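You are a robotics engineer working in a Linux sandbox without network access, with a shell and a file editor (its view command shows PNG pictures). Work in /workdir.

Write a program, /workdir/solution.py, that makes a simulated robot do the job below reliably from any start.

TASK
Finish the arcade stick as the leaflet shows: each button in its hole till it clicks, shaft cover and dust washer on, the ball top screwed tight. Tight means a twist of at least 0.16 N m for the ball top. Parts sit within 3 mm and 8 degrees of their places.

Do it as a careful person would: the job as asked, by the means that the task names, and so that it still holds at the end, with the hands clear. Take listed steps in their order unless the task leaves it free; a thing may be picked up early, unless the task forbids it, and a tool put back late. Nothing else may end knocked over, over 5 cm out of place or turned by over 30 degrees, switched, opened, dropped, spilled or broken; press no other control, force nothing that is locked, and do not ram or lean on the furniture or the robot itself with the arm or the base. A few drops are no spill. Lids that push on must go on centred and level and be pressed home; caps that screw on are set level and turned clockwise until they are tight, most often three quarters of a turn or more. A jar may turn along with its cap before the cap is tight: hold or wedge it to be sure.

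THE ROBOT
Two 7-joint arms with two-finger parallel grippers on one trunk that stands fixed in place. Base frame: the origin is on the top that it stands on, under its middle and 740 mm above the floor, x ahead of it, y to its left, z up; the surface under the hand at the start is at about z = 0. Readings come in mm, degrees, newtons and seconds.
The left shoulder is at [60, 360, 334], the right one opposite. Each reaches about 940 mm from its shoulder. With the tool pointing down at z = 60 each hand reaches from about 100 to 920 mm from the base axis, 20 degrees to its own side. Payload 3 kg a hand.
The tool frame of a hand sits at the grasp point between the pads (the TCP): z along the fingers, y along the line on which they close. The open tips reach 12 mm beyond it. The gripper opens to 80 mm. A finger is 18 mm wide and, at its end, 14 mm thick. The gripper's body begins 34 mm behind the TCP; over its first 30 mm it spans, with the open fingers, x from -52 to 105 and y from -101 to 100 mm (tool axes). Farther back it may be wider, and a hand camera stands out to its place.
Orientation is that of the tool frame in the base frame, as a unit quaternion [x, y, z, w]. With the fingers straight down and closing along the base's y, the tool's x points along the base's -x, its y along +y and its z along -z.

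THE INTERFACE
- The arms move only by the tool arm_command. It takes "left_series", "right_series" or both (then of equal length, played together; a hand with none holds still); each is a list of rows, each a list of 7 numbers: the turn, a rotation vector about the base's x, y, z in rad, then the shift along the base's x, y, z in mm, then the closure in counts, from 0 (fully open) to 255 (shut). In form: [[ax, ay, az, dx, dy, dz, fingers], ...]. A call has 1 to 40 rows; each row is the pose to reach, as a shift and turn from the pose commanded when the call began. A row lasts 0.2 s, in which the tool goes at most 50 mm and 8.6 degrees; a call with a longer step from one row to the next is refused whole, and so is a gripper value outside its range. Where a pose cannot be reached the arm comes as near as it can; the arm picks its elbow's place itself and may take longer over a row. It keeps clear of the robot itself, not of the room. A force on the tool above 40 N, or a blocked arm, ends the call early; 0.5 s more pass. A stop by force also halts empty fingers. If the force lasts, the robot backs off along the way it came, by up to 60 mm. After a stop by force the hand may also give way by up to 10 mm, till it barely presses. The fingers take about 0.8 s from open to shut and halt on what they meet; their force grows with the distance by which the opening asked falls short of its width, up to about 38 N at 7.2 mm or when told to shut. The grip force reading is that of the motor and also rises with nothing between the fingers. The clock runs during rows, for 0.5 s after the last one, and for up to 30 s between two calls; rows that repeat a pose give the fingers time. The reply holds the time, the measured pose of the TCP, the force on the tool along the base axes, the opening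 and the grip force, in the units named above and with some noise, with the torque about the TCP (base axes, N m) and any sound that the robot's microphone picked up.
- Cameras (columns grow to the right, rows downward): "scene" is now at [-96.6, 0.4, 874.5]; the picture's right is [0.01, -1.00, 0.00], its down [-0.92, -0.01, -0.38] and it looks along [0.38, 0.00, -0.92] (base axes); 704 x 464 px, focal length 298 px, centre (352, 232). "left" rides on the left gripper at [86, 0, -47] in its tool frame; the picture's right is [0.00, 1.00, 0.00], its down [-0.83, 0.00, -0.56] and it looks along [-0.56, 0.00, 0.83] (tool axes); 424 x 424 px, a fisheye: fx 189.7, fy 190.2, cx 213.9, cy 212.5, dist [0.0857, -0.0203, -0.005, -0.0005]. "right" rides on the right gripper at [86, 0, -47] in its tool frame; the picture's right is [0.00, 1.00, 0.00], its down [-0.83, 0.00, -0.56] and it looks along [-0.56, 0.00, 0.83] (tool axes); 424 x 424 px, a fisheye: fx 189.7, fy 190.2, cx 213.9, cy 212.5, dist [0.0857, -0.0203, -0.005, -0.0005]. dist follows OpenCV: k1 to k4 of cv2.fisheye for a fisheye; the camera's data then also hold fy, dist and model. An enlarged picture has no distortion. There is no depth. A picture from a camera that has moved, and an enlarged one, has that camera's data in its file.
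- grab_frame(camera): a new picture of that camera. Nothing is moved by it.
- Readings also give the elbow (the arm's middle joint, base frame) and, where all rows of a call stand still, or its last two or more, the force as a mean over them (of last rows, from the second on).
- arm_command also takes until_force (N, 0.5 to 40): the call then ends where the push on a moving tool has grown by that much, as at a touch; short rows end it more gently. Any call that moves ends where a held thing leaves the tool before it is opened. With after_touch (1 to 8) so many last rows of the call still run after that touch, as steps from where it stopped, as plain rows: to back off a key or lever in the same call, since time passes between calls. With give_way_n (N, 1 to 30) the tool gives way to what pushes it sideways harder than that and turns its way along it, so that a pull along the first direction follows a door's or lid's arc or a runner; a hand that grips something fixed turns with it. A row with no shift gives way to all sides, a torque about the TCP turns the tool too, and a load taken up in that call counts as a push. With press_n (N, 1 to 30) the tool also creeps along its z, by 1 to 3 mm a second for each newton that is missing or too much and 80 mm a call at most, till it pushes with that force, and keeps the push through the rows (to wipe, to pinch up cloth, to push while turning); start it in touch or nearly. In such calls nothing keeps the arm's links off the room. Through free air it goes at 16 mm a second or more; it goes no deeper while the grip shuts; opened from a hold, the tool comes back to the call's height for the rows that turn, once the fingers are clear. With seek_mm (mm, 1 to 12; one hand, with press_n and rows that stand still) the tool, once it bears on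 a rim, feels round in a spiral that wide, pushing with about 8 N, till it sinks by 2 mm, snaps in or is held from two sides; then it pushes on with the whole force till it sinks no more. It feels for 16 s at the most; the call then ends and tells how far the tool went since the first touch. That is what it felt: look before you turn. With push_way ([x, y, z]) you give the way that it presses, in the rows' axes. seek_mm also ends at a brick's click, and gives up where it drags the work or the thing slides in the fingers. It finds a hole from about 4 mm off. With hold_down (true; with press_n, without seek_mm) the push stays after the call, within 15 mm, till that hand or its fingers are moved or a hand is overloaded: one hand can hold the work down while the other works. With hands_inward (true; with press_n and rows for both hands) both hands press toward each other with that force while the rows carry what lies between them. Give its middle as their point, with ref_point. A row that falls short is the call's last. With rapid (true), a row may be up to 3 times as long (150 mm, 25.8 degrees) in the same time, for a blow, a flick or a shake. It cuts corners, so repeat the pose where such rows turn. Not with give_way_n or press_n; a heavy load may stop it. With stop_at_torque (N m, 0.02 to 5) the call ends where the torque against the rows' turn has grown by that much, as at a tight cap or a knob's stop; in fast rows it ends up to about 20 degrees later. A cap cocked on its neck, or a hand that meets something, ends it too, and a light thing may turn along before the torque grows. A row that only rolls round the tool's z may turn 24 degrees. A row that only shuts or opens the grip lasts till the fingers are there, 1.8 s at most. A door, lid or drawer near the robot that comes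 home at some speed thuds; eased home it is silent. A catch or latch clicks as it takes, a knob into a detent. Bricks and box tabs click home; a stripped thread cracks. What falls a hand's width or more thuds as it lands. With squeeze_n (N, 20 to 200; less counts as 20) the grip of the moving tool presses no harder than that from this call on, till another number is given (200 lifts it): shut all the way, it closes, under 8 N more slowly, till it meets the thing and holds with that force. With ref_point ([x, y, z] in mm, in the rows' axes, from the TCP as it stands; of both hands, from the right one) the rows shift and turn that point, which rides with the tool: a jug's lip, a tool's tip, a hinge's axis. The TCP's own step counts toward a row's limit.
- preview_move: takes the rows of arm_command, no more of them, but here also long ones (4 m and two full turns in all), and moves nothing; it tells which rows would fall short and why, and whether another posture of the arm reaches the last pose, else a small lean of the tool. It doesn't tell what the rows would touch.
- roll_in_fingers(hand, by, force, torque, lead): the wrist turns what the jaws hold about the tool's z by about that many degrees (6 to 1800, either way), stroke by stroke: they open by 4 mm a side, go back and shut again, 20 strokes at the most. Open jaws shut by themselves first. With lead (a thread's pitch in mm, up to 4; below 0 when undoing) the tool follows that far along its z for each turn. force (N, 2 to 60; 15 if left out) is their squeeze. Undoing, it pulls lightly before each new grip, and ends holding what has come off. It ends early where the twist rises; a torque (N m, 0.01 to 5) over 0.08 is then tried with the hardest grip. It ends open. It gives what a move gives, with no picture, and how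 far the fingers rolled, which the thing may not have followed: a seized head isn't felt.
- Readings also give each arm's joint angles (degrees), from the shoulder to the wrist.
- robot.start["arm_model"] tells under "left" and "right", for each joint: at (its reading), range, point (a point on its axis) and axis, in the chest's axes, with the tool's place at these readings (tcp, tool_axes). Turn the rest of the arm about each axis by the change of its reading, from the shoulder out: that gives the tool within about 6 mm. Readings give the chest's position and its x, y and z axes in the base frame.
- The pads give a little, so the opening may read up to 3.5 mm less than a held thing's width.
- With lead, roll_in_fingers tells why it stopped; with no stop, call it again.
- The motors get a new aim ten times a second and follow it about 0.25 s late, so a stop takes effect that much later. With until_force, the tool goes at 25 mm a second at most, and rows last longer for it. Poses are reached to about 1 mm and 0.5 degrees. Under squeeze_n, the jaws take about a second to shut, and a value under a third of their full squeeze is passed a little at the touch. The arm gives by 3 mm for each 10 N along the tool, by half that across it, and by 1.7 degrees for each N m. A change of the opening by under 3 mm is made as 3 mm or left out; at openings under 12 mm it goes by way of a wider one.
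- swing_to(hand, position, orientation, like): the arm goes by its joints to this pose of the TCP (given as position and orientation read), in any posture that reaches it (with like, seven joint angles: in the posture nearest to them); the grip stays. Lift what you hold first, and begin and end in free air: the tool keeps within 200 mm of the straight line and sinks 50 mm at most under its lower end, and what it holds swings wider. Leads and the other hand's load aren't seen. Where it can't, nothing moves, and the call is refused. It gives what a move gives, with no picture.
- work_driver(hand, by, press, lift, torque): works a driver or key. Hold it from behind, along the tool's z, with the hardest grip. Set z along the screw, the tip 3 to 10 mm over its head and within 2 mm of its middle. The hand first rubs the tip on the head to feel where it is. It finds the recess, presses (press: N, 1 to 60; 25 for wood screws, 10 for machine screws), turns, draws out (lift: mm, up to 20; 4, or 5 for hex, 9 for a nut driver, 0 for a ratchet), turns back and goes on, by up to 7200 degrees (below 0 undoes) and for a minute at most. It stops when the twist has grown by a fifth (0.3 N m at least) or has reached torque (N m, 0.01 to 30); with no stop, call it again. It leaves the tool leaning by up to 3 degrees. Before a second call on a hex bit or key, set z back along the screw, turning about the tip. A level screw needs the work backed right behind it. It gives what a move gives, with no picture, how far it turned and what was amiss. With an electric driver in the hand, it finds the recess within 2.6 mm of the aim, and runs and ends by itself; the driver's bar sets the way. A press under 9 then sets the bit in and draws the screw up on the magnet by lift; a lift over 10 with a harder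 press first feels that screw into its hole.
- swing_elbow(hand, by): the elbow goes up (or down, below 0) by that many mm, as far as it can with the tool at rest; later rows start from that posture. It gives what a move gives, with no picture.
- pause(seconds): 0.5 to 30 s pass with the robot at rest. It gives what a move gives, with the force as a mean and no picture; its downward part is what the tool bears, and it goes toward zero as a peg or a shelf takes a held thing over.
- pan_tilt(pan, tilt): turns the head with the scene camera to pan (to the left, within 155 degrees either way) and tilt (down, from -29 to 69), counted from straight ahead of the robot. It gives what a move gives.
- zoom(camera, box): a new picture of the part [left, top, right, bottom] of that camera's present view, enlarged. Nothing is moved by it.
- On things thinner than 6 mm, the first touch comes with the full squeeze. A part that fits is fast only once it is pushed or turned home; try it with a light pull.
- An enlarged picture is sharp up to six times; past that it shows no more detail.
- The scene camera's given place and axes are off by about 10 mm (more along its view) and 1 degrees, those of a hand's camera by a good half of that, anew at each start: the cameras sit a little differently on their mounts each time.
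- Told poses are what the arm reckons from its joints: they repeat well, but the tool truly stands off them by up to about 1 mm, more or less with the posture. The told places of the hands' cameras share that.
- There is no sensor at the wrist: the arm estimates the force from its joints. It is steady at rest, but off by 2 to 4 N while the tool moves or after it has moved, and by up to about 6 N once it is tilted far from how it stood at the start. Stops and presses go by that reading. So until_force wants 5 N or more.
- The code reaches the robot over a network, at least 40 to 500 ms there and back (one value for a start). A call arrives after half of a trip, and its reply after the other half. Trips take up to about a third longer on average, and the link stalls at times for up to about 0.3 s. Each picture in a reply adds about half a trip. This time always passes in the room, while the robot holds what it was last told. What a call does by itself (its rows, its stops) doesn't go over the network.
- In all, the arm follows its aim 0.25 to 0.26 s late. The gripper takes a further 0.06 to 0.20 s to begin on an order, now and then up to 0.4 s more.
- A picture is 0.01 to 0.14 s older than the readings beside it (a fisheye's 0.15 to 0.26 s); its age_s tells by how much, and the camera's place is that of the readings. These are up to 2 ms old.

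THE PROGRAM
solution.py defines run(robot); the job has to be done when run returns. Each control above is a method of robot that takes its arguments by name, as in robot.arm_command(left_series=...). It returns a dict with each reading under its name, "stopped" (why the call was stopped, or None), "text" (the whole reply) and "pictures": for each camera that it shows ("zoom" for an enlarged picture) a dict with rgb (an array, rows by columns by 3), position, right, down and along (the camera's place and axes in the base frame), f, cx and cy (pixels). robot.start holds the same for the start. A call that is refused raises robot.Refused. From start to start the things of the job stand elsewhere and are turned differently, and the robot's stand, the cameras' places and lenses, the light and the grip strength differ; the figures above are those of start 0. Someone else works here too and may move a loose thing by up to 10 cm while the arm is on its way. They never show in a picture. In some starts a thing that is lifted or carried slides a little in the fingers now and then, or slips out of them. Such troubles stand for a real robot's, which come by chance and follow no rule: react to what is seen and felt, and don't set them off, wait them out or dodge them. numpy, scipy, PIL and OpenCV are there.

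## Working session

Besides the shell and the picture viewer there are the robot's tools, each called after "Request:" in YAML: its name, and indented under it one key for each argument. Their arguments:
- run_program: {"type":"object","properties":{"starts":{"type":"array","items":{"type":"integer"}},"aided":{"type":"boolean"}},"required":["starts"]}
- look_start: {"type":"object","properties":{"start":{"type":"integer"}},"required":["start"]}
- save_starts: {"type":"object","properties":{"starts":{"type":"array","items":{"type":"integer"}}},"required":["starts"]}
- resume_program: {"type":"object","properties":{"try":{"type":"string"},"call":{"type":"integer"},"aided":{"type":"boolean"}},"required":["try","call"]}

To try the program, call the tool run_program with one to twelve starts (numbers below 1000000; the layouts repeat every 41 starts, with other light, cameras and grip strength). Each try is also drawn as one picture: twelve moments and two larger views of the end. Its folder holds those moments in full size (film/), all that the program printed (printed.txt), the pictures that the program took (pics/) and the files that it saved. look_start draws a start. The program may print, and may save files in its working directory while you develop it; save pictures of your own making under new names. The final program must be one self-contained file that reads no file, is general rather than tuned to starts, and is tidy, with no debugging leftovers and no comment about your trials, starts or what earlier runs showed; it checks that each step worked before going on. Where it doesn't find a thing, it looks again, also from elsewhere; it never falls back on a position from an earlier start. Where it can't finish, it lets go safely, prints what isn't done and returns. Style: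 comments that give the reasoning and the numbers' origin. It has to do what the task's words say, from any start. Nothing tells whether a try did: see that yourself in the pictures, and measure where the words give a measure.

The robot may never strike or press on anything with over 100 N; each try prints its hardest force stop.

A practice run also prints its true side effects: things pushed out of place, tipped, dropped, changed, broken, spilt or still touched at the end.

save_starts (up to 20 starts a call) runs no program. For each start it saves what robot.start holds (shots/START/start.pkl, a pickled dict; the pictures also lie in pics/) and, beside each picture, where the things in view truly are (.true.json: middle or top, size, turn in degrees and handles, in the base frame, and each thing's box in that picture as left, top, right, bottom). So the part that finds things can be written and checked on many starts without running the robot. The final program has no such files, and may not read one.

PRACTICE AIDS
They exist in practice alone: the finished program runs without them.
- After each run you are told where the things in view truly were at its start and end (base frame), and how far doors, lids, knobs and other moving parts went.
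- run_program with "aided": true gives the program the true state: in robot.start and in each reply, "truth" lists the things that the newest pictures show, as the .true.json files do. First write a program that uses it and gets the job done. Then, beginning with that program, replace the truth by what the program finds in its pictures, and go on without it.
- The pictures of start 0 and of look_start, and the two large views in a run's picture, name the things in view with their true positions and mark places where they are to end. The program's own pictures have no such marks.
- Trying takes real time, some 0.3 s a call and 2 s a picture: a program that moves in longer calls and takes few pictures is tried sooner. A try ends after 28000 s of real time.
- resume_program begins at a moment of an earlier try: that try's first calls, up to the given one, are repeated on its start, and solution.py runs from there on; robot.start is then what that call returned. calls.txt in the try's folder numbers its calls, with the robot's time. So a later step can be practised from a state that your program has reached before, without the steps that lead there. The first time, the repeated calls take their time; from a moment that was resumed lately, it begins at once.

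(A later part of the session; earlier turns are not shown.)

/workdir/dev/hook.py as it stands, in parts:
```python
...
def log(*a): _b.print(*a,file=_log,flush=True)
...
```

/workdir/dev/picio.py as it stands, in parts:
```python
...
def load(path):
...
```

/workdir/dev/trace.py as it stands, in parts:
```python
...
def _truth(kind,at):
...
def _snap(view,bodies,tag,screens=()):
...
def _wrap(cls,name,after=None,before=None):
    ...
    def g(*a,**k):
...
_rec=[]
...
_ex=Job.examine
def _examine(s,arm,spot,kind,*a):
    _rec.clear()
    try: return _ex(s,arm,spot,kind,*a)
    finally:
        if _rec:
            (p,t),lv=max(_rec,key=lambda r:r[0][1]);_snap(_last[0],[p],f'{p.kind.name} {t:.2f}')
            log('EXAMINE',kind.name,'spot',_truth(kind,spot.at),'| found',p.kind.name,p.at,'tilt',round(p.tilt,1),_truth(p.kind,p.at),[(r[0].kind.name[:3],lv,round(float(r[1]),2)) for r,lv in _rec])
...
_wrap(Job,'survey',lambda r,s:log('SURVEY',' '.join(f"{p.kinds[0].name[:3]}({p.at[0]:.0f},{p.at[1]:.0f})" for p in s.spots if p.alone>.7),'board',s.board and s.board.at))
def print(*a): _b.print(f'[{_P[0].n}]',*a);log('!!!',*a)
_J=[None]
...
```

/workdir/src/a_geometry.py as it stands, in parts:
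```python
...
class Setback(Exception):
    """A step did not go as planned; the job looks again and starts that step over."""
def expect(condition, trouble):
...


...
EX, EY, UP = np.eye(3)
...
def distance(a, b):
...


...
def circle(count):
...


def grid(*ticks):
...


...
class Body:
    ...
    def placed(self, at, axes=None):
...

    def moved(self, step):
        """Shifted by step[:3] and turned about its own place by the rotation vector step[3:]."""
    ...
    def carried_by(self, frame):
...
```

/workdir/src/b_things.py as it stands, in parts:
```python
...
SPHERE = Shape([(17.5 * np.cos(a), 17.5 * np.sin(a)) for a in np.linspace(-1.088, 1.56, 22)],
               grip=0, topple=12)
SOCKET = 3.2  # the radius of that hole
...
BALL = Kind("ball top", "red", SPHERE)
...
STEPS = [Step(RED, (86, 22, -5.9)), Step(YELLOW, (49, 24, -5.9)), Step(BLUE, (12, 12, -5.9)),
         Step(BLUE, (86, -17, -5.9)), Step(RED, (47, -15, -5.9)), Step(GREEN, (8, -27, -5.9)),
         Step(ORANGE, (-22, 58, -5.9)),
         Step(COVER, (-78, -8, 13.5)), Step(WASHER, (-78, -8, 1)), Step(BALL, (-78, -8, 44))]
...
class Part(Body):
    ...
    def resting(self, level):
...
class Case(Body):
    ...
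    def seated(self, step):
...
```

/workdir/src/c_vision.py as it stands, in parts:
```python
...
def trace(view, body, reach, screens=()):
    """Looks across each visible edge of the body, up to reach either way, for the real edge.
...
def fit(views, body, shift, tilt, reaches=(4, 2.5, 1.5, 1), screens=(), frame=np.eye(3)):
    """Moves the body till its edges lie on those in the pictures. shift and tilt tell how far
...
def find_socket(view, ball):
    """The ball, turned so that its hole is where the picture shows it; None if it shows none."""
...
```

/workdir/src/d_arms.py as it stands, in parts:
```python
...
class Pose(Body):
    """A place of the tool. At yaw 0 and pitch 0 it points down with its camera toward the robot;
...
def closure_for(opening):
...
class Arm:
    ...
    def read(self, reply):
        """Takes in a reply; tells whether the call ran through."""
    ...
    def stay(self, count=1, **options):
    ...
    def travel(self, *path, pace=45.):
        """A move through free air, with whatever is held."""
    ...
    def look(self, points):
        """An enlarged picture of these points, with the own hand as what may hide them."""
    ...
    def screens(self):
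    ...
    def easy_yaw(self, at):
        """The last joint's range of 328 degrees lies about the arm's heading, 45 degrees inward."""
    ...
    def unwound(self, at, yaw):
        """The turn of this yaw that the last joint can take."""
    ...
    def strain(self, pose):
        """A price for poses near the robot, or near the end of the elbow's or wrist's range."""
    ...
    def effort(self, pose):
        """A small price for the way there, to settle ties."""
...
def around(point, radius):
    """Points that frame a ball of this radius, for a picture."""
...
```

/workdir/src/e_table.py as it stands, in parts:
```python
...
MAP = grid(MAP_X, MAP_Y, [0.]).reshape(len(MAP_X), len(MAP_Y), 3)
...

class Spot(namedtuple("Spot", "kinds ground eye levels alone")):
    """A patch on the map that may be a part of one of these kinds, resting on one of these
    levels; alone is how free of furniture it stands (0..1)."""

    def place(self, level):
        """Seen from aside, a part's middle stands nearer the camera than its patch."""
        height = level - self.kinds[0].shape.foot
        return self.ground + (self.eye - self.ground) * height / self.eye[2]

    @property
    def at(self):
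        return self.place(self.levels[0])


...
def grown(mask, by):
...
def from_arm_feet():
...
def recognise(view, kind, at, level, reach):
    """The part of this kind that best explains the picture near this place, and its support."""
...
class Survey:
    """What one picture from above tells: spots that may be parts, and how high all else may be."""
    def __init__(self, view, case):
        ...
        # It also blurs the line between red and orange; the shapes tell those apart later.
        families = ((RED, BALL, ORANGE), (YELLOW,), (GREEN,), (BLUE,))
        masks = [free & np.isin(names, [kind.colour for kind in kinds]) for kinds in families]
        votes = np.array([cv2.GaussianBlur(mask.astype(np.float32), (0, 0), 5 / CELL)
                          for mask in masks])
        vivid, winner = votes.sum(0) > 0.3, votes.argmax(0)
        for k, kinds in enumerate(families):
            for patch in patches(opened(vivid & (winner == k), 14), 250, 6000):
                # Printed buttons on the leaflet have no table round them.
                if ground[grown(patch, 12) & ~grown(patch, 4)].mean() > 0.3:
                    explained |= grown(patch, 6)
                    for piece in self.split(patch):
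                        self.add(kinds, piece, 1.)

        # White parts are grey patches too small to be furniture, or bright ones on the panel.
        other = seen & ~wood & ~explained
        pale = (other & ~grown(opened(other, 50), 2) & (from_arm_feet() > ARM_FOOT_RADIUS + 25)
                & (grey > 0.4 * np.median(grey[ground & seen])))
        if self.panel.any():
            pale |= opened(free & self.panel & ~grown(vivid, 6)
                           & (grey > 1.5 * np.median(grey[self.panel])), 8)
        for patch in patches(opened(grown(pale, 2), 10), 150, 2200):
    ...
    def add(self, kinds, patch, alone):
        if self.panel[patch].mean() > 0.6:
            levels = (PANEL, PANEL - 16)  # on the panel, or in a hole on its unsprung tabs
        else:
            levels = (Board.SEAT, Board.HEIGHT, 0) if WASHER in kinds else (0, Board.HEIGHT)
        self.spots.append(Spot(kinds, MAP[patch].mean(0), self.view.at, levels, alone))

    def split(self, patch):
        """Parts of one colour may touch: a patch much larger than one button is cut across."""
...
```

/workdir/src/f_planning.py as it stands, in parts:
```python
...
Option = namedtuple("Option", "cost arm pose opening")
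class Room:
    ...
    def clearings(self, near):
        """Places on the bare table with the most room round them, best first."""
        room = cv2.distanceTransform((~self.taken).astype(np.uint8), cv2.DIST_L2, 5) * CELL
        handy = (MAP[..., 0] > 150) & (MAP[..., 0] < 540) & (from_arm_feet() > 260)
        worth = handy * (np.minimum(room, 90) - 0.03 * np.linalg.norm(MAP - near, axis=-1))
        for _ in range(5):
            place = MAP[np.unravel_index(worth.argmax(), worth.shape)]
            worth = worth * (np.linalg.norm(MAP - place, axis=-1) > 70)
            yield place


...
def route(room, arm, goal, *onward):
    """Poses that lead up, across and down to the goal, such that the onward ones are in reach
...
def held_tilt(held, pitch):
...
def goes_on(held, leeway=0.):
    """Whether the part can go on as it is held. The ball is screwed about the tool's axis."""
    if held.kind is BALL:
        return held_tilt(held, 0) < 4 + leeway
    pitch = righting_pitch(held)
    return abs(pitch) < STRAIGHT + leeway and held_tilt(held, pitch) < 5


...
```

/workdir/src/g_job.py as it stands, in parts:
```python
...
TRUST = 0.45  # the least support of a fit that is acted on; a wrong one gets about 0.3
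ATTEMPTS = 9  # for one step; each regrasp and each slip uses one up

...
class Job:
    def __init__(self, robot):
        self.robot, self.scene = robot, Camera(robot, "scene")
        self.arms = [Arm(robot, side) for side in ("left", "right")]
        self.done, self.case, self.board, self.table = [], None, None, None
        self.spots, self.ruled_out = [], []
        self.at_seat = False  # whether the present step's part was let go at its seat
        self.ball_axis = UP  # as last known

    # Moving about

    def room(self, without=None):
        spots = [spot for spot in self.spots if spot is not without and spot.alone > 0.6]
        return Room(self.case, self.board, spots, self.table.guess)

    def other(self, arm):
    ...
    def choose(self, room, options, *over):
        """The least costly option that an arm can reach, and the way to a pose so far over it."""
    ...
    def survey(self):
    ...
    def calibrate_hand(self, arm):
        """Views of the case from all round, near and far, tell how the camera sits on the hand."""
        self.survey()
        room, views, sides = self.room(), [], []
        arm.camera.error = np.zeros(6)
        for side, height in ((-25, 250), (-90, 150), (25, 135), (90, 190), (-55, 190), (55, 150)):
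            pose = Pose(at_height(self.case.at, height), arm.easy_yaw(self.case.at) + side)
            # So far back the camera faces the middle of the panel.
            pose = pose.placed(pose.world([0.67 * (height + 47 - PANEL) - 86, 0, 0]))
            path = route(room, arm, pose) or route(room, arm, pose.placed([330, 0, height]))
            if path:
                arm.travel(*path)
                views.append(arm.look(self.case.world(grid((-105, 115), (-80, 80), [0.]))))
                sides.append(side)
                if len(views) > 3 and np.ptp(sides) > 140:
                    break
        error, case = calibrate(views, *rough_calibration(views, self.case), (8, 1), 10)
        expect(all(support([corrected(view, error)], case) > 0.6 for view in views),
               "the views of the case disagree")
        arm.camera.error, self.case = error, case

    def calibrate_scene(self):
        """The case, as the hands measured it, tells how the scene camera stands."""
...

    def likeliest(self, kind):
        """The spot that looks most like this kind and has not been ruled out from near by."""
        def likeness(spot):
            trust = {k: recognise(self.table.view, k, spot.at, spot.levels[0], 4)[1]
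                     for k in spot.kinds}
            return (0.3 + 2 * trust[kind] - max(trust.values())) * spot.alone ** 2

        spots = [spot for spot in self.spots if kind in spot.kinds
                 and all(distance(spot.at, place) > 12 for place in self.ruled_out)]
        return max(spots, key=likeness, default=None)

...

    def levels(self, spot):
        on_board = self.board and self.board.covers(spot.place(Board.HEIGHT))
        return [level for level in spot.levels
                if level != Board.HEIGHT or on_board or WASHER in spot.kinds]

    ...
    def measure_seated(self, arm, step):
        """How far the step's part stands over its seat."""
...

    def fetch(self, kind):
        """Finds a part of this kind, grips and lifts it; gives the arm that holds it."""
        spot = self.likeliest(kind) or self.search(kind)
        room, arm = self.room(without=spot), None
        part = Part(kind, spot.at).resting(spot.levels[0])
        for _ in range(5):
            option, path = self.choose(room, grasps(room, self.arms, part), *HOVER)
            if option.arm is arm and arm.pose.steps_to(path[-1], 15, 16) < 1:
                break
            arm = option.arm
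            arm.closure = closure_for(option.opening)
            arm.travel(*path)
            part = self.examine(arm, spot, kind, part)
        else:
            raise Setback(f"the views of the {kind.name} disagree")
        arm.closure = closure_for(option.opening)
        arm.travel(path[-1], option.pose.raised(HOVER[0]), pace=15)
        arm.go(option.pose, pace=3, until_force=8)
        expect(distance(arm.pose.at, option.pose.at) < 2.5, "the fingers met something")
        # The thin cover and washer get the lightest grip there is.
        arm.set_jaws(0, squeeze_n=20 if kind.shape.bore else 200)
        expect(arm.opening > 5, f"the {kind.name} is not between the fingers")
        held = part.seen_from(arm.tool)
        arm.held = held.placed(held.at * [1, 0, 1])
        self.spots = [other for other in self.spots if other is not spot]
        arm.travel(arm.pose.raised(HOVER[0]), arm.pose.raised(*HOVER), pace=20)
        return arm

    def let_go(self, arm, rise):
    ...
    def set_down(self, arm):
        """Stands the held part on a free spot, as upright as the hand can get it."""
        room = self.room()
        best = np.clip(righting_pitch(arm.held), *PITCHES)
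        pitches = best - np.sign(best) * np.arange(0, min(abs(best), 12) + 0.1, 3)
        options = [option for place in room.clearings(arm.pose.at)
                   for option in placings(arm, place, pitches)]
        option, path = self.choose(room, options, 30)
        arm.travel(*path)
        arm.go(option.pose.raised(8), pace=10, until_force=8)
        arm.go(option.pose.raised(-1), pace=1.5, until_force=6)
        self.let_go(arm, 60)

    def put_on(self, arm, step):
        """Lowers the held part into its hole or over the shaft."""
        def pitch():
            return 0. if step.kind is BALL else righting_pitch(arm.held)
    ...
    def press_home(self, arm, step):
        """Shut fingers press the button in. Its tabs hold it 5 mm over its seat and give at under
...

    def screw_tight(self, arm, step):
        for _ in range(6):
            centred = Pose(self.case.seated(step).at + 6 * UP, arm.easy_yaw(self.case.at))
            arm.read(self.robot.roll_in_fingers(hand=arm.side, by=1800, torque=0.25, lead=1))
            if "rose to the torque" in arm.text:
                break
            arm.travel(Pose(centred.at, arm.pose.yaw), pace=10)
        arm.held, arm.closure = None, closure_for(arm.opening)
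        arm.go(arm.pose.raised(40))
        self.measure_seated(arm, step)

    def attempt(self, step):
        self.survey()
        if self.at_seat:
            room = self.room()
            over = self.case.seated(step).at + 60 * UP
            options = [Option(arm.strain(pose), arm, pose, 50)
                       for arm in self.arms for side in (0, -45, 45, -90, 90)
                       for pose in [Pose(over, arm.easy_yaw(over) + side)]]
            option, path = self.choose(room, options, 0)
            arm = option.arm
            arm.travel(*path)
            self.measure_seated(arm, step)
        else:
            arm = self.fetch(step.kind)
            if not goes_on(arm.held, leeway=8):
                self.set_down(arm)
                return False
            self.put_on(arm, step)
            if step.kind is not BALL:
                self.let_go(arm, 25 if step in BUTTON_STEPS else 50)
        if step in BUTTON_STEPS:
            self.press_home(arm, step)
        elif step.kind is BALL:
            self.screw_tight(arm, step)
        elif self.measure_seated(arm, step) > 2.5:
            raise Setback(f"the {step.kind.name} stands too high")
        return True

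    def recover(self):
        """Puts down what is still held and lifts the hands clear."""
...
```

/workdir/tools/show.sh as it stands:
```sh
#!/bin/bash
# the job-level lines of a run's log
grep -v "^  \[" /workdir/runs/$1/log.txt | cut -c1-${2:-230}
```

```bash
cd /workdir; python3 - <<'E'
def sub(f,a,b,n=1):
    s=open(f).read();assert s.count(a)>=1,(f,a);open(f,'w').write(s.replace(a,b,n))
f='src/e_table.py'
sub(f,'"kinds ground eye levels alone")):\n    """A patch on the map that may be','"kinds ground view levels alone")):\n    """A patch in a view that may be')
sub(f,'''        return self.ground + (self.eye - self.ground) * height / self.eye[2]

    @property
    def at(self):
        return self.place(self.levels[0])
''','''        return self.ground + (self.view.at - self.ground) * height / self.view.at[2]

    @property
    def at(self):
        return self.place(self.levels[0])

    def likeness(self, kind):
        """About 1 for a part of this kind that stands free, and under 0.3 for most else."""
        trust = {k: recognise(self.view, k, self.at, self.levels[0], 4)[1] for k in self.kinds}
        return (0.3 + 2 * trust[kind] - max(trust.values())) * self.alone ** 2
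''')
sub(f,"MAP[patch].mean(0), self.view.at, levels, alone)","MAP[patch].mean(0), self.view, levels, alone)")
sub(f,'''                # Printed buttons on the leaflet have no table round them.
                if ground[grown(patch, 12) & ~grown(patch, 4)].mean() > 0.3:
                    explained |= grown(patch, 6)
                    for piece in self.split(patch):
                        self.add(kinds, piece, 1.)
''','''                # Buttons printed on the leaflet have no table round them, but neither has a part
                # on a mat; such patches come last.
                on_ground = ground[grown(patch, 12) & ~grown(patch, 4)].mean() > 0.3
                explained |= grown(patch, 6) & on_ground
                for piece in self.split(patch):
                    self.add(kinds, piece, 1. if on_ground else 0.4)
''')
sub('src/f_planning.py',"handy = (MAP[..., 0] > 150) & (MAP[..., 0] < 540) & (from_arm_feet() > 260)","handy = (np.abs(MAP - [335, 0, 0]) < [185, 400, 1]).all(-1) & (from_arm_feet() > 260)")

f='src/g_job.py'
s=open(f).read()
a=s.index('    def likeliest');b=s.index('    def levels')
s=s[:a]+'''    def outlooks(self):
        """The spots that the scene camera shows; then those that the hand cameras show, one
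        stretch of table after the other, looking back at what the scene camera cannot see."""
        yield self.spots
        room = self.room()
        for target in grid((420., 180.), (0., 280., -280.), [0.]):
            options = []
            for arm, yaw in product(self.arms, range(90, 271, 45)):
                pose = Pose(target + 300 * UP, arm.unwound(target, yaw)).moved([60, 0, 0, 0, 0, 0])
                options.append(Option(0.1 * abs(yaw - 180) + arm.strain(pose), arm, pose, 80))
            option, path = self.choose(room, options, 0)
            option.arm.closure = 0
            option.arm.travel(*path)
            yield Survey(option.arm.look(target + 190 * circle(8)), self.case).spots

    def locate(self, kind):
        """The spot that looks most like this kind and has not been tried in vain."""
        found = []
        for spots in self.outlooks():
            found += [(spot.likeness(kind), spot) for spot in spots if kind in spot.kinds
                      and all(distance(spot.at, place) > 12 for place in self.tried)]
            if any(likeness > 0.3 for likeness, _ in found):
                break
        if not any(likeness > 0.05 for likeness, _ in found):
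            self.tried = []
            raise Setback(f"no {kind.name} is to be seen")
        return max(found, key=lambda pair: pair[0])[1]

    def examine(self, arm, spot, guess):
        """The part at this spot, as the hand camera sees it from over the grasp."""
        view = arm.look(around(guess.at, 42))
        view.screens.append(self.case)
        part, trust = max((recognise(view, k, spot.place(level), level, 7)
                           for k in spot.kinds for level in self.levels(spot)), key=lambda f: f[1])
        expect(trust > TRUST and part.kind is guess.kind,
               f"no {guess.kind.name} is at {spot.at[:2].round()}")
        if part.kind is BALL:
            return find_socket(view, part) or guess.placed(part.at)
        return part

    def inspect_ball(self, arm):
        """A ball may lie on any side, so the other hand looks where its hole is."""
        looker, room = self.other(arm), self.room()
        # The hands face each other over the middle of the table, clear of all that stands on it.
        for hand in (arm, looker):
            path = route(room, hand, Pose([360, 90 * hand.sign, 220], -90 * hand.sign, -60))
            expect(path, "the ball cannot be shown to the other hand")
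            hand.travel(*path)
        for eye, pitch in ((looker, -60), (arm, -60), (looker, -5)):
            arm.travel(Pose(arm.pose.at, arm.pose.yaw, pitch))
            held = arm.held.carried_by(arm.tool)
            view = eye.look(around(held.at, 26))
            view.screens += arm.screens()
            ball = fit([view], Part(BALL, held.at, view.at - held.at), 3, 0.01, (6, 4, 2, 1, 1))
            ball = find_socket(view, ball)
            if ball:
                arm.held = Part(BALL, arm.held.at, ball.axis @ arm.tool.axes)
                return
        arm.held = Part(BALL, arm.held.at, (0, 1, -0.5))  # only a pad can hide it from all three

'''+s[b:]
a=s.index('    def fetch');b=s.index('        for _ in range(5):\n            option, path')
s=s[:a]+'''    def fetch(self, kind):
        """Finds a part of this kind, grips and lifts it; gives the arm that holds it."""
        spot = self.locate(kind)
        self.spots = [other for other in self.spots if distance(other.at, spot.at) > 12]
        self.tried.append(spot.at)
        room, arm = self.room(), None
        part = Part(kind, spot.at, self.ball_axis if kind is BALL else UP).resting(spot.levels[0])
'''+s[b:]
s=s.replace("part = self.examine(arm, spot, kind, part)","part = self.examine(arm, spot, part)")
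s=s.replace('''disagree")
        arm.closure = closure_for(option.opening)
''','''disagree")
        self.tried.pop()
        arm.closure = closure_for(option.opening)
''')
s=s.replace('''        self.spots = [other for other in self.spots if other is not spot]
''','')
s=s.replace('''    def room(self, without=None):
        spots = [spot for spot in self.spots if spot is not without and spot.alone > 0.6]
''','''    def room(self):
        spots = [spot for spot in self.spots if spot.alone > 0.6]
''')
s=s.replace('''        self.spots, self.ruled_out = [], []
        self.at_seat = False  # whether the present step's part was let go at its seat
        self.ball_axis = UP  # as last known
''','''        self.spots = []
        self.tried = []  # places from which the present step's part could not be had
        self.at_seat = False  # whether that part has been let go at its seat
        self.ball_axis = UP  # as the ball was last set down
''')
s=s.replace('''until_force=6)
        self.let_go(arm, 60)
''','''until_force=6)
        if arm.held.kind is BALL:
            ball = arm.held.carried_by(arm.tool)
            self.ball_axis = ball.axis if ball.tilt > SPHERE.topple else UP
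        self.let_go(arm, 60)
''')
a=s.index('    def screw_tight')
s=s[:a]+'''    def screw_tight(self, arm, step):
        """The ball runs down about 6 turns. The hand creeps up its round top meanwhile, so it is
        set back to the ball's middle after every 4 strokes."""
        grip = self.case.seated(step).at + 6 * UP
        for _ in range(12):
            if arm.held is None:
                arm.closure = closure_for(46)
                arm.travel(Pose(grip, arm.pose.yaw), pace=8)
            arm.held = None
            # Half as much again as the 0.16 N m asked for covers the error of the reading.
            arm.read(self.robot.roll_in_fingers(hand=arm.side, by=600, torque=0.25, lead=1))
            arm.closure = closure_for(arm.opening)
            tight = "rose to the torque" in arm.text
            if tight:
                break
        arm.travel(Pose(grip + 45 * UP, arm.pose.yaw), pace=15)
        height = self.measure_seated(arm, step)
        if tight and height < 2:
            return
        self.at_seat = False
        raise Setback("the ball top does not run down its thread")

    def return_to_seat(self, step):
        """Brings a hand back over a part that is at its seat, but not yet known to be home."""
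        over = self.case.seated(step).at + 60 * UP
        options = [Option(arm.strain(pose) + arm.effort(pose), arm, pose, 50)
                   for arm, side in product(self.arms, range(-90, 91, 30))
                   for pose in [Pose(over, arm.easy_yaw(over) + side)]]
        option, path = self.choose(self.room(), options, 0)
        option.arm.travel(*path)
        self.measure_seated(option.arm, step)
        return option.arm

    def attempt(self, step):
        """Tells whether the step is done; if not, its part was stood up for a better grasp."""
        self.survey()
        if self.at_seat:
            arm = self.return_to_seat(step)
        else:
            arm = self.fetch(step.kind)
            if step.kind is BALL:
                self.inspect_ball(arm)
            if not goes_on(arm.held, leeway=8):
                self.set_down(arm)
                return False
            self.put_on(arm, step)
            if step.kind is not BALL:
                self.let_go(arm, 25 if step in BUTTON_STEPS else 50)
        if step in BUTTON_STEPS:
            self.press_home(arm, step)
        elif step.kind is BALL:
            self.screw_tight(arm, step)
        elif self.measure_seated(arm, step) > 2.5:
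            raise Setback(f"the {step.kind.name} stands too high")
        return True

    def recover(self):
        """Puts down what is still held and lifts the hands clear."""
        for arm in self.arms:
            arm.stay()
            if arm.held and arm.opening > 5:
                self.set_down(arm)
            elif arm.closure == 255 and arm.opening > 5:
                self.let_go(arm, 60)
            arm.held = None

    def persist(self, action, *arguments):
        """Tries an action until it works; False from it means that it is to be gone on with."""
        upset = False
        for _ in range(ATTEMPTS):
            try:
                if upset:
                    self.recover()
                upset = False
                if action(*arguments) is not False:
                    return True
            except (Setback, self.robot.Refused) as trouble:
                print(f"Setback: {trouble}")
                upset = True
        return False

    def run(self):
        if (all(self.persist(self.calibrate_hand, arm) for arm in self.arms)
                and self.persist(self.calibrate_scene)):
            for step in STEPS:
                self.at_seat, self.tried = False, []
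                if not self.persist(self.attempt, step):
                    self.persist(self.recover)
                    break
                self.done.append(step)
        self.persist(self.park, self.arms)
        missing = [step.kind.name for step in STEPS if step not in self.done]
        print("Not done: " + ", ".join(missing) if missing else "The arcade stick is finished.")


def run(robot):
    Job(robot).run()
'''
s=s.replace("ATTEMPTS = 9 ","ATTEMPTS = 12")
open(f,'w').write(s)
sub('src/b_things.py','''               grip=0, topple=12)''','''               grip=0, topple=20)''')
sub('src/f_planning.py',"        return held_tilt(held, 0) < 4 + leeway","        return held_tilt(held, 0) < 1 + leeway")
f='dev/trace.py'
sub(f,"def _examine(s,arm,spot,kind,*a):\n    _rec.clear()\n    try: return _ex(s,arm,spot,kind,*a)","def _examine(s,arm,spot,g):\n    _rec.clear();kind=g.kind\n    try: return _ex(s,arm,spot,g)")
sub(f,"def print(*a)","_wrap(None,'find_socket',lambda r,v,b:(log('SOCKET',r and (r.axis,round(r.tilt,1)),_truth(BALL,b.at)),_snap(v,[r or b],'socket')))\n_wrap(Job,'inspect_ball',lambda r,s,arm:log('INSPECTED',arm.held.axis,round(held_tilt(arm.held,0),1)))\n_wrap(Job,'locate',lambda r,s,k:log('LOCATE',r.at,round(r.likeness(k),2),'alone',round(r.alone,2),r.levels))\ndef print(*a)")
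E
python3 - <<'E'
import json,glob,numpy as np
for s in range(20):
    T=json.load(open(glob.glob(f'/workdir/shots/{s}/pics/*scene*.true.json')[0]));T=T if isinstance(T,list) else T.get('things',T)
    c=[o for o in T if 'case' in o['name']][0];y=np.radians(c['yaw']);R=np.array([[np.cos(y),-np.sin(y)],[np.sin(y),np.cos(y)]])
    print(s,c['centre'][:2],c['yaw'],'shaft',(c['centre'][:2]+R@[-78,-8]).round(),'min x',min((c['centre'][:2]+R@p).round().tolist() for p in ([86,22],[86,-17],[-22,58],[8,-27])))
E
dev/build.sh dev/hook.py dev/trace.py
```

```text
0 [320.0, -15.0] -90.0 shaft [312.  63.] min x [293.0, -23.0]
1 [204.0, -72.0] 106.0 shaft [ 233. -145.] min x [154.0, -109.0]
2 [248.0, 31.0] 172.0 shaft [326.  28.] min x [160.0, 21.0]
3 [327.0, -107.0] -86.0 shaft [314. -30.] min x [301.0, -117.0]
4 [171.0, -14.0] 79.0 shaft [164. -92.] min x [110.0, -25.0]
5 [320.0, -65.0] -90.0 shaft [312.  13.] min x [293.0, -73.0]
6 [270.0, 35.0] -90.0 shaft [262. 113.] min x [243.0, 27.0]
7 [320.0, -65.0] -90.0 shaft [312.  13.] min x [293.0, -73.0]
8 [212.0, -98.0] 4.0 shaft [ 135. -111.] min x [186.0, -42.0]
9 [287.0, 31.0] 8.0 shaft [211.  12.] min x [257.0, 85.0]
10 [237.0, 87.0] -161.0 shaft [308. 120.] min x [150.0, 75.0]
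11 [312.0, 42.0] -89.0 shaft [303. 120.] min x [285.0, 34.0]
12 [356.0, 61.0] -102.0 shaft [364. 139.] min x [321.0, -20.0]
13 [320.0, 35.0] -90.0 shaft [312. 113.] min x [293.0, 27.0]
14 [320.0, 35.0] -90.0 shaft [312. 113.] min x [293.0, 27.0]
15 [320.0, -65.0] -90.0 shaft [312.  13.] min x [293.0, -73.0]
16 [298.0, 38.0] -88.0 shaft [287. 116.] min x [271.0, 29.0]
17 [270.0, -15.0] -90.0 shaft [262.  63.] min x [243.0, -23.0]
18 [271.0, -80.0] -91.0 shaft [264.  -2.] min x [244.0, -88.0]
19 [220.0, -13.0] -102.0 shaft [228.  65.] min x [185.0, -94.0]
1652 solution.py
```

Request:
run_program:
  starts: [0,9,6,17]
  aided: true

```text
start 0: the program ran to its end; ended at 1439 s after 600 calls; force stops 7, the hardest at 45 N; side effects: none; picture: runs/021_start0/film.png
truly, at the start (base frame, mm): arcade stick case middle [320.0, -15.0, 45.0], turned -90.0 degrees; shaft cover middle [296.0, 224.0, 14.0], turned -127.0 degrees; dust washer middle [387.0, 227.0, 23.0], turned -93.0 degrees; large blue button middle [421.0, -183.0, 14.0], turned 77.0 degrees; large yellow button middle [450.0, -5.0, 14.0], turned -53.0 degrees; large red button middle [310.0, -309.0, 14.0], turned 80.0 degrees; large green button middle [100.0, -134.0, 14.0], turned -18.0 degrees; large red button middle [170.0, 7.0, 14.0], turned 39.0 degrees; large blue button middle [254.0, -249.0, 14.0], turned 54.0 degrees; small orange button middle [84.0, 91.0, 14.0], turned 175.0 degrees; ball top middle [170.0, 98.0, 16.0], turned 23.0 degrees; arcade stick leaflet middle [597.0, -45.0, 133.0], turned -87.0 degrees; hard drive middle [408.0, 317.0, 54.0], turned -90.0 degrees; hard drive middle [408.0, 355.0, 54.0], turned -90.0 degrees; hard drive middle [408.0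, 393.0, 54.0], turned -90.0 degrees; hard drive middle [408.0, 431.0, 54.0], turned -90.0 degrees
truly, at the end (base frame, mm): arcade stick case middle [320.0, -15.0, 45.0], turned -90.0 degrees; shaft cover middle [296.0, 224.0, 14.0], turned -127.0 degrees; dust washer middle [387.0, 227.0, 23.0], turned -93.0 degrees; large blue button middle [332.0, -27.0, 48.0], turned 92.0 degrees; large yellow button middle [344.0, -64.0, 48.0], turned -52.0 degrees; large red button middle [305.0, -62.0, 48.0], turned 80.0 degrees; large green button middle [293.0, -23.0, 48.0], turned -19.0 degrees; large red button middle [342.0, -101.0, 47.0], turned 39.0 degrees; large blue button middle [303.0, -101.0, 48.0], turned 54.0 degrees; small orange button middle [378.0, 7.0, 48.0], turned 101.0 degrees; ball top middle [170.0, 98.0, 16.0], turned 23.0 degrees; server frame middle [320.0, 635.0, 25.0], turned -90.0 degrees; drive spacer middle [465.0, 635.0, 10.0], turned -90.0 degrees; hard drive middle [408.0, 431.0, 54.0], turned -90.0 degrees; thumb nut middle [334.0, 431.0, 26.0], turned -90.0 degrees; hard drive middle [408.0, 393.0, 54.0], turned -90.0 degrees
[222] Setback: the orange button is not at its seat
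[233] Setback: no free way is in reach
[244] Setback: no free way is in reach
[277] Setback: no orange button is at [172.  97.]
[316] Setback: a move was stopped
[354] Setback: a move was stopped
[392] Setback: a move was stopped
[434] Setback: no orange button is at [ 549. -207.]
[475] Setback: a move was stopped
[513] Setback: a move was stopped
[555] Setback: no orange button is at [ 598. -152.]
[596] Setback: a move was stopped
[600] Not done: orange button, shaft cover, dust washer, ball top

start 9: the program ran to its end; ended at 1733 s after 940 calls; force stops 1, the hardest at 40 N; side effects: none; picture: runs/021_start9/film.png
truly, at the start (base frame, mm): arcade stick case middle [287.0, 31.0, 45.0], turned 8.0 degrees; shaft cover middle [456.0, 192.0, 14.0], turned -151.0 degrees; dust washer middle [339.0, 243.0, 23.0], turned -87.0 degrees; large blue button middle [240.0, -238.0, 14.0], turned -172.0 degrees; large yellow button middle [182.0, 234.0, 14.0], turned 108.0 degrees; large red button middle [455.0, -335.0, 14.0], turned 158.0 degrees; large green button middle [300.0, -240.0, 14.0], turned 102.0 degrees; large red button middle [366.0, -204.0, 14.0], turned 71.0 degrees; large blue button middle [227.0, -134.0, 14.0], turned -89.0 degrees; small orange button middle [61.0, 81.0, 14.0], turned 122.0 degrees; ball top middle [107.0, 251.0, 16.0], turned 2.0 degrees; hard drive middle [408.0, 355.0, 54.0], turned -90.0 degrees; hard drive middle [408.0, 317.0, 54.0], turned -90.0 degrees; hard drive middle [408.0, 393.0, 54.0], turned -90.0 degrees; hard drive middle [408.0, 431.0, 54.0], turned -90.0 degrees; antenna middle [334.0, 349.0, 47.0], turned -90.0 degrees
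truly, at the end (base frame, mm): arcade stick case middle [287.0, 31.0, 45.0], turned 8.0 degrees; shaft cover middle [211.0, 12.0, 66.0], turned 82.0 degrees; dust washer middle [212.0, 11.0, 53.0], turned -89.0 degrees; large blue button middle [375.0, 26.0, 47.0], turned -173.0 degrees; large yellow button middle [333.0, 61.0, 47.0], turned 123.0 degrees; large red button middle [336.0, 22.0, 48.0], turned 159.0 degrees; large green button middle [299.0, 5.0, 48.0], turned 96.0 degrees; large red button middle [370.0, 64.0, 48.0], turned 71.0 degrees; large blue button middle [298.0, 44.0, 48.0], turned -90.0 degrees; small orange button middle [258.0, 85.0, 48.0], turned 63.0 degrees; ball top middle [107.0, 251.0, 16.0], turned 2.0 degrees; server frame middle [320.0, 635.0, 25.0], turned -90.0 degrees; drive spacer middle [465.0, 635.0, 10.0], turned -90.0 degrees; hard drive middle [408.0, 431.0, 54.0], turned -90.0 degrees; thumb nut middle [334.0, 431.0, 26.0], turned -90.0 degrees; game server leaflet middle [642.0, 646.0, 133.0], turned -87.0 degrees
[101] Setback: the yellow button does not click home
[112] Setback: no free way is in reach
[131] Setback: no free way is in reach
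[215] Setback: no blue button is at [ 240. -237.]
[334] Setback: a move was stopped
[452] Setback: no ball top is at [109. 251.]
[499] Setback: no free way is in reach
[544] Setback: no free way is in reach
[589] Setback: no free way is in reach
[634] Setback: no free way is in reach
[710] Setback: no free way is in reach
[746] Setback: a move was stopped
[786] Setback: no free way is in reach
[824] Setback: no free way is in reach
[862] Setback: no free way is in reach
[900] Setback: no free way is in reach
[938] Setback: no free way is in reach
[940] Not done: ball top

start 6: the program ran to its end; ended at 1287 s after 715 calls; force stops 0; side effects: none; picture: runs/021_start6/film.png
truly, at the start (base frame, mm): arcade stick case middle [270.0, 35.0, 45.0], turned -90.0 degrees; shaft cover middle [404.0, 174.0, 14.0], turned -5.0 degrees; dust washer middle [297.0, 283.0, 23.0], turned -89.0 degrees; large blue button middle [270.0, -175.0, 14.0], turned -177.0 degrees; large yellow button middle [219.0, 243.0, 14.0], turned 73.0 degrees; large red button middle [175.0, -196.0, 14.0], turned 117.0 degrees; large green button middle [148.0, 4.0, 14.0], turned 158.0 degrees; large red button middle [250.0, -290.0, 14.0], turned 152.0 degrees; large blue button middle [403.0, 2.0, 14.0], turned -49.0 degrees; small orange button middle [187.0, 308.0, 14.0], turned 112.0 degrees; ball top middle [421.0, 214.0, 16.0], turned 160.0 degrees; hard drive middle [358.0, 443.0, 54.0], turned -90.0 degrees; hard drive middle [358.0, 481.0, 54.0], turned -90.0 degrees; hard drive middle [358.0, 405.0, 54.0], turned -90.0 degrees; arcade stick leaflet middle [545.0, 42.0, 133.0], turned -89.0 degrees; hard drive middle [358.0, 367.0, 54.0], turned -90.0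 degrees
truly, at the end (base frame, mm): arcade stick case middle [270.0, 35.0, 45.0], turned -90.0 degrees; shaft cover middle [262.0, 113.0, 66.0], turned -150.0 degrees; dust washer middle [262.0, 113.0, 53.0], turned -89.0 degrees; large blue button middle [253.0, -51.0, 48.0], turned -177.0 degrees; large yellow button middle [294.0, -14.0, 48.0], turned 74.0 degrees; large red button middle [255.0, -12.0, 48.0], turned 121.0 degrees; large green button middle [243.0, 27.0, 48.0], turned 157.0 degrees; large red button middle [292.0, -51.0, 47.0], turned 153.0 degrees; large blue button middle [282.0, 23.0, 48.0], turned -48.0 degrees; small orange button middle [328.0, 57.0, 47.0], turned 142.0 degrees; ball top middle [321.0, -245.0, 16.0], turned 88.0 degrees; hard drive middle [358.0, 481.0, 54.0], turned -90.0 degrees; server frame middle [270.0, 685.0, 25.0], turned -90.0 degrees; game server leaflet middle [569.0, 685.0, 133.0], turned -90.0 degrees; drive spacer middle [415.0, 685.0, 10.0], turned -90.0 degrees; hard drive middle [358.0, 443.0, 54.0], turned -90.0 degrees
[315] Setback: the ball cannot be shown to the other hand
[330] Setback: no ball top is at [ 326. -246.]
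[371] Setback: no free way is in reach
[409] Setback: no free way is in reach
[447] Setback: no free way is in reach
[485] Setback: no free way is in reach
[523] Setback: no free way is in reach
[561] Setback: no free way is in reach
[599] Setback: no free way is in reach
[637] Setback: no free way is in reach
[675] Setback: no free way is in reach
[713] Setback: no free way is in reach
[715] Not done: ball top

start 17: the program ran to its end; ended at 1483 s after 1029 calls; force stops 1, the hardest at 40 N; side effects: none; picture: runs/021_start17/film.png
truly, at the start (base frame, mm): arcade stick case middle [270.0, -15.0, 45.0], turned -90.0 degrees; shaft cover middle [361.0, 271.0, 6.0], turned 19.0 degrees; dust washer middle [335.0, 224.0, 23.0], turned -77.0 degrees; large blue button middle [83.0, -165.0, 14.0], turned -116.0 degrees; large yellow button middle [242.0, 215.0, 14.0], turned -164.0 degrees; large red button middle [304.0, -315.0, 14.0], turned -24.0 degrees; large green button middle [414.0, -153.0, 14.0], turned 92.0 degrees; large red button middle [391.0, -213.0, 14.0], turned -100.0 degrees; large blue button middle [376.0, -358.0, 14.0], turned 57.0 degrees; small orange button middle [150.0, -209.0, 14.0], turned 161.0 degrees; ball top middle [414.0, 26.0, 16.0], turned -50.0 degrees; arcade stick leaflet middle [562.0, -10.0, 133.0], turned -90.0 degrees; hard drive middle [358.0, 317.0, 54.0], turned -90.0 degrees; hard drive middle [358.0, 355.0, 54.0], turned -90.0 degrees; hard drive middle [358.0, 393.0, 54.0], turned -90.0 degrees; peg board middle [361.0, 208.0, 13.0], turned -77.0 degrees
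truly, at the end (base frame, mm): arcade stick case middle [270.0, -15.0, 45.0], turned -90.0 degrees; shaft cover middle [361.0, 271.0, 6.0], turned 19.0 degrees; dust washer middle [335.0, 224.0, 23.0], turned -77.0 degrees; large blue button middle [83.0, -165.0, 14.0], turned -116.0 degrees; large yellow button middle [294.0, -64.0, 48.0], turned -164.0 degrees; large red button middle [304.0, -315.0, 14.0], turned -24.0 degrees; large green button middle [414.0, -153.0, 14.0], turned 92.0 degrees; large red button middle [292.0, -101.0, 47.0], turned -85.0 degrees; large blue button middle [282.0, -27.0, 48.0], turned 49.0 degrees; small orange button middle [150.0, -209.0, 14.0], turned 161.0 degrees; ball top middle [414.0, 26.0, 16.0], turned -50.0 degrees; server frame middle [270.0, 635.0, 25.0], turned -90.0 degrees; game server leaflet middle [569.0, 635.0, 133.0], turned -90.0 degrees; drive spacer middle [415.0, 635.0, 10.0], turned -90.0 degrees; hard drive middle [358.0, 431.0, 54.0], turned -90.0 degrees; thumb nut middle [284.0, 431.0, 26.0], turned -90.0 degrees
[182] Setback: the views of the blue button disagree
[195] Setback: the blue button is not between the fingers
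[316] Setback: the views of the blue button disagree
[353] Setback: no blue button is to be seen
[449] Setback: the views of the blue button disagree
[486] Setback: no blue button is to be seen
[584] Setback: the views of the blue button disagree
[621] Setback: no blue button is to be seen
[718] Setback: the views of the blue button disagree
[755] Setback: no blue button is to be seen
[853] Setback: the views of the blue button disagree
[890] Setback: no blue button is to be seen
[987] Setback: the views of the blue button disagree
[1024] Setback: no blue button is to be seen
[1029] Not done: blue button, red button, green button, orange button, shaft cover, dust washer, ball top
```

```bash
cd /workdir; tools/show.sh 021_start0 170 | grep -v "^CALIB\|^SURVEY" | sed -n '1,12p;62,100p'; echo; grep -n "snap\|limit at" runs/021_start0/log.txt | cut -c1-250 | head -20
```

```text
=== STEP 0 red button
LOCATE [171.16   6.05  14.5 ] 1.24 alone 1.0 (0, 10.0)
CHOOSE right [171.16   6.05  30.2 ] yaw 45 pitch 0.0 cost 7.5 best 6.9 crowd 0.0 way [400, 400, 135, 135, 90]
EXAMINE red button spot off [ 1.16 -0.95  0.5 ] true tilt 0 | found red button [170.82   6.76  14.29] tilt 0.7 off [ 0.82 -0.24  0.29] true tilt 0 [('red', 0, 0.74), ('ba
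CHOOSE right [170.74   6.71  29.99] yaw 45 pitch 0.0 cost 1.0 best 1.0 crowd 0.0 way [135, 135, 89]
CHOOSE right [ 342.7  -100.86   75.83] yaw 45 pitch 0.6 cost 2.0 best 2.0 crowd 0.0 way [135, 135, 135, 135, 104]
HELD [ 0.84  0.29 15.58] axis [ 0.02  0.   -1.  ] support 0.83 off [-0.17  0.24 -0.06] true tilt 1
CASE [319.4  -16.13  52.5 ] -89.57 moved [-0.36 -0.82 -0.  ] support 0.82
CASE [319.24 -16.04  52.5 ] -89.59 moved [-0.16  0.09 -0.  ] support 0.83
SEATED red button 1.91 off [-0.14 -0.88 -1.4 ] true tilt 0
CASE [319.06 -16.2   52.5 ] -89.55 moved [-0.18 -0.16 -0.  ] support 0.81
SEATED red button -0.0 off [-0.26 -1.03 -0.4 ] true tilt 0
CASE [319.26 -15.24  52.5 ] -89.99 moved [-0.56  0.26 -0.  ] support 0.72
CASE [320.43 -15.29  52.5 ] -90.05 moved [ 1.17 -0.05 -0.  ] support 0.61
SEATED green button 0.21 off [ 0.43 -0.27 -1.4 ] true tilt 0
=== STEP 6 orange button
LOCATE [83.49 91.03 14.5 ] 1.14 alone 1.0 (0, 10.0)
CHOOSE right [84.09 91.64 30.44] yaw 225 pitch -21.0 cost 50.3 best 8.0 crowd 0.0 way [400, 400, 135, 135, 88]
EXAMINE orange button spot off [-0.51  0.03  0.5 ] true tilt 0 | found orange button [84.61 92.1  14.56] tilt 0.5 off [0.61 1.1  0.56] true tilt 0 [('red', 0, 0.24), ('ba
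CHOOSE right [85.29 92.7  30.5 ] yaw 225 pitch -21.0 cost 39.5 best 1.4 crowd 0.0 way [135, 135, 88]
CHOOSE right [378.84   6.26  76.75] yaw 150 pitch -20.7 cost 6.3 best 5.4 crowd 0.0 way [135, 135, 105]
HELD [ 4.29  0.11 16.43] axis [-0.34  0.01 -0.94] support 0.88 off [-0.29  0.02 -0.29] true tilt 1
CASE [319.97 -15.63  52.5 ] -89.96 moved [-0.46 -0.34 -0.  ] support 0.61
CASE [318.89 -16.12  52.5 ] -89.86 moved [-1.08 -0.49  0.  ] support 0.65
!!! Setback: the orange button is not at its seat
=== STEP 6 orange button
LOCATE [371.06   6.94  67.  ] 0.93 alone 1.0 (52.5, 36.5)
CHOOSE left [371.06   6.94  82.7 ] yaw 15 pitch 0.0 cost 5.9 best 5.9 crowd 0.0 way [400, 400, 142, 142, 142]
EXAMINE orange button spot off [-6.94 -0.06 19.  ] true tilt 0 | found orange button [375.59   6.47  50.86] tilt 0.4 off [-2.41 -0.53  2.86] true tilt 0 [('red', 52.5, 0.
CHOOSE left [375.62   6.44  66.56] yaw 15 pitch 0.0 cost 1.3 best 1.3 crowd 0.0 way [143, 135, 126]
EXAMINE orange button spot off [-6.94 -0.06 19.  ] true tilt 0 | found orange button [378.43   6.14  49.36] tilt 85.1 off [ 0.43 -0.86  1.36] true tilt 0 [('red', 52.5, 0
!!! Setback: no free way is in reach
=== STEP 6 orange button
CHOOSE left [480.   0. 300.] yaw -180 pitch 0.0 cost 0.0 best 0.0 crowd 0.0 way [399, 300, 300]
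LOCATE [385.38   7.14  67.  ] 0.83 alone 1.0 (52.5, 36.5)
CHOOSE left [385.38   7.14  82.7 ] yaw -180 pitch 0.0 cost 66.9 best 26.9 crowd 0.0 way [300, 142, 142]
EXAMINE orange button spot off [ 7.38  0.14 19.  ] true tilt 0 | found orange button [380.82   7.57  50.87] tilt 0.4 off [2.82 0.57 2.87] true tilt 0 [('red', 52.5, 0.23)
!!! Setback: no free way is in reach
=== STEP 6 orange button
CHOOSE left [480.   0. 300.] yaw -180 pitch 0.0 cost 0.0 best 0.0 crowd 0.0 way [399, 300, 300]
CHOOSE left [480. 280. 300.] yaw -135 pitch 0.0 cost 4.5 best 4.5 crowd 0.0 way [299, 300, 300]
CHOOSE right [ 480. -280.  300.] yaw 135 pitch 0.0 cost 4.5 best 4.5 crowd 0.0 way [399, 300, 300]
CHOOSE left [240.   0. 300.] yaw -180 pitch 0.0 cost 0.0 best 0.0 crowd 0.0 way [400, 400, 300, 300, 300]
CHOOSE right [240. 280. 300.] yaw 180 pitch 0.0 cost 0.0 best 0.0 crowd 0.0 way [400, 400, 300, 300, 300]
LOCATE [171.59  97.48  14.5 ] 0.47 alone 1.0 (0, 10.0)
CHOOSE right [171.59  97.48  30.2 ] yaw 180 pitch 0.0 cost 2.7 best 2.7 crowd 0.0 way [300, 135, 90]
EXAMINE orange button spot off [-206.41   90.48  -33.5 ] true tilt 0 | found ball top [170.21  97.85  15.11] tilt 0.0 off [ 0.21 -0.15 -0.89] true tilt 0 [('red', 0, 0.36
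!!! Setback: no orange button is at [172.  97.]
=== STEP 6 orange button
CHOOSE left [480.   0. 300.] yaw -180 pitch 0.0 cost 0.0 best 0.0 crowd 0.0 way [400, 300, 300]
CHOOSE left [480. 280. 300.] yaw -135 pitch 0.0 cost 4.5 best 4.5 crowd 0.0 way [299, 300, 300]

77:  [61] 123.8s arm r 12 {'until_force': 30} at [341.4, -101.1, 73.4] f [-4.1, 2.0, -0.2] tz 0.02 w 0.0 right joints allow a turn about the tool's z of: [110.0, -260.0] | heard: snap | stopped in row 12 (right hand): the force on the tool passed its
438:  [316] 675.4s arm l 27  at [561.7, 500.2, 101.7] f [-1.7, -1.2, 1.0] tz 0.19 w 37.0 left joints allow a turn about the tool's z of: [100.0, -310.0] | stopped in row 27 (left hand): the force on the tool passed its limit at 40 N (the readings are
487:  [354] 778.1s arm l 28  at [593.0, 523.5, 123.6] f [-0.1, 0.9, 1.1] tz 0.03 w 36.4 left joints allow a turn about the tool's z of: [200.0, -210.0] | stopped in row 27 (left hand): the force on the tool passed its limit at 40 N (the readings are 
536:  [392] 878.3s arm l 28  at [596.6, 538.8, 123.4] f [-1.7, 1.1, 7.2] tz 0.28 w 36.7 left joints allow a turn about the tool's z of: [200.0, -210.0] | stopped in row 28 (left hand): the force on the tool passed its limit at 45 N (the readings are 
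642:  [475] 1100.1s arm r 26  at [598.4, 66.2, 120.3] f [-3.0, -1.7, 1.2] tz -0.03 w 36.4 right joints allow a turn about the tool's z of: [90.0, -300.0] | stopped in row 26 (right hand): the force on the tool passed its limit at 43 N (the readings a
691:  [513] 1205.8s arm l 28  at [600.8, 147.0, 129.9] f [-5.5, -0.3, 5.0] tz 0.35 w 36.7 left joints allow a turn about the tool's z of: [240.0, -170.0] | stopped in row 27 (left hand): the force on the tool passed its limit at 40 N (the readings ar
797:  [596] 1431.5s arm r 23  at [593.3, -97.7, 106.8] f [-3.9, -1.7, 3.7] tz -0.04 w 36.7 right joints allow a turn about the tool's z of: [110.0, -290.0] | stopped in row 23 (right hand): the force on the tool passed its limit at 43 N (the readings
```

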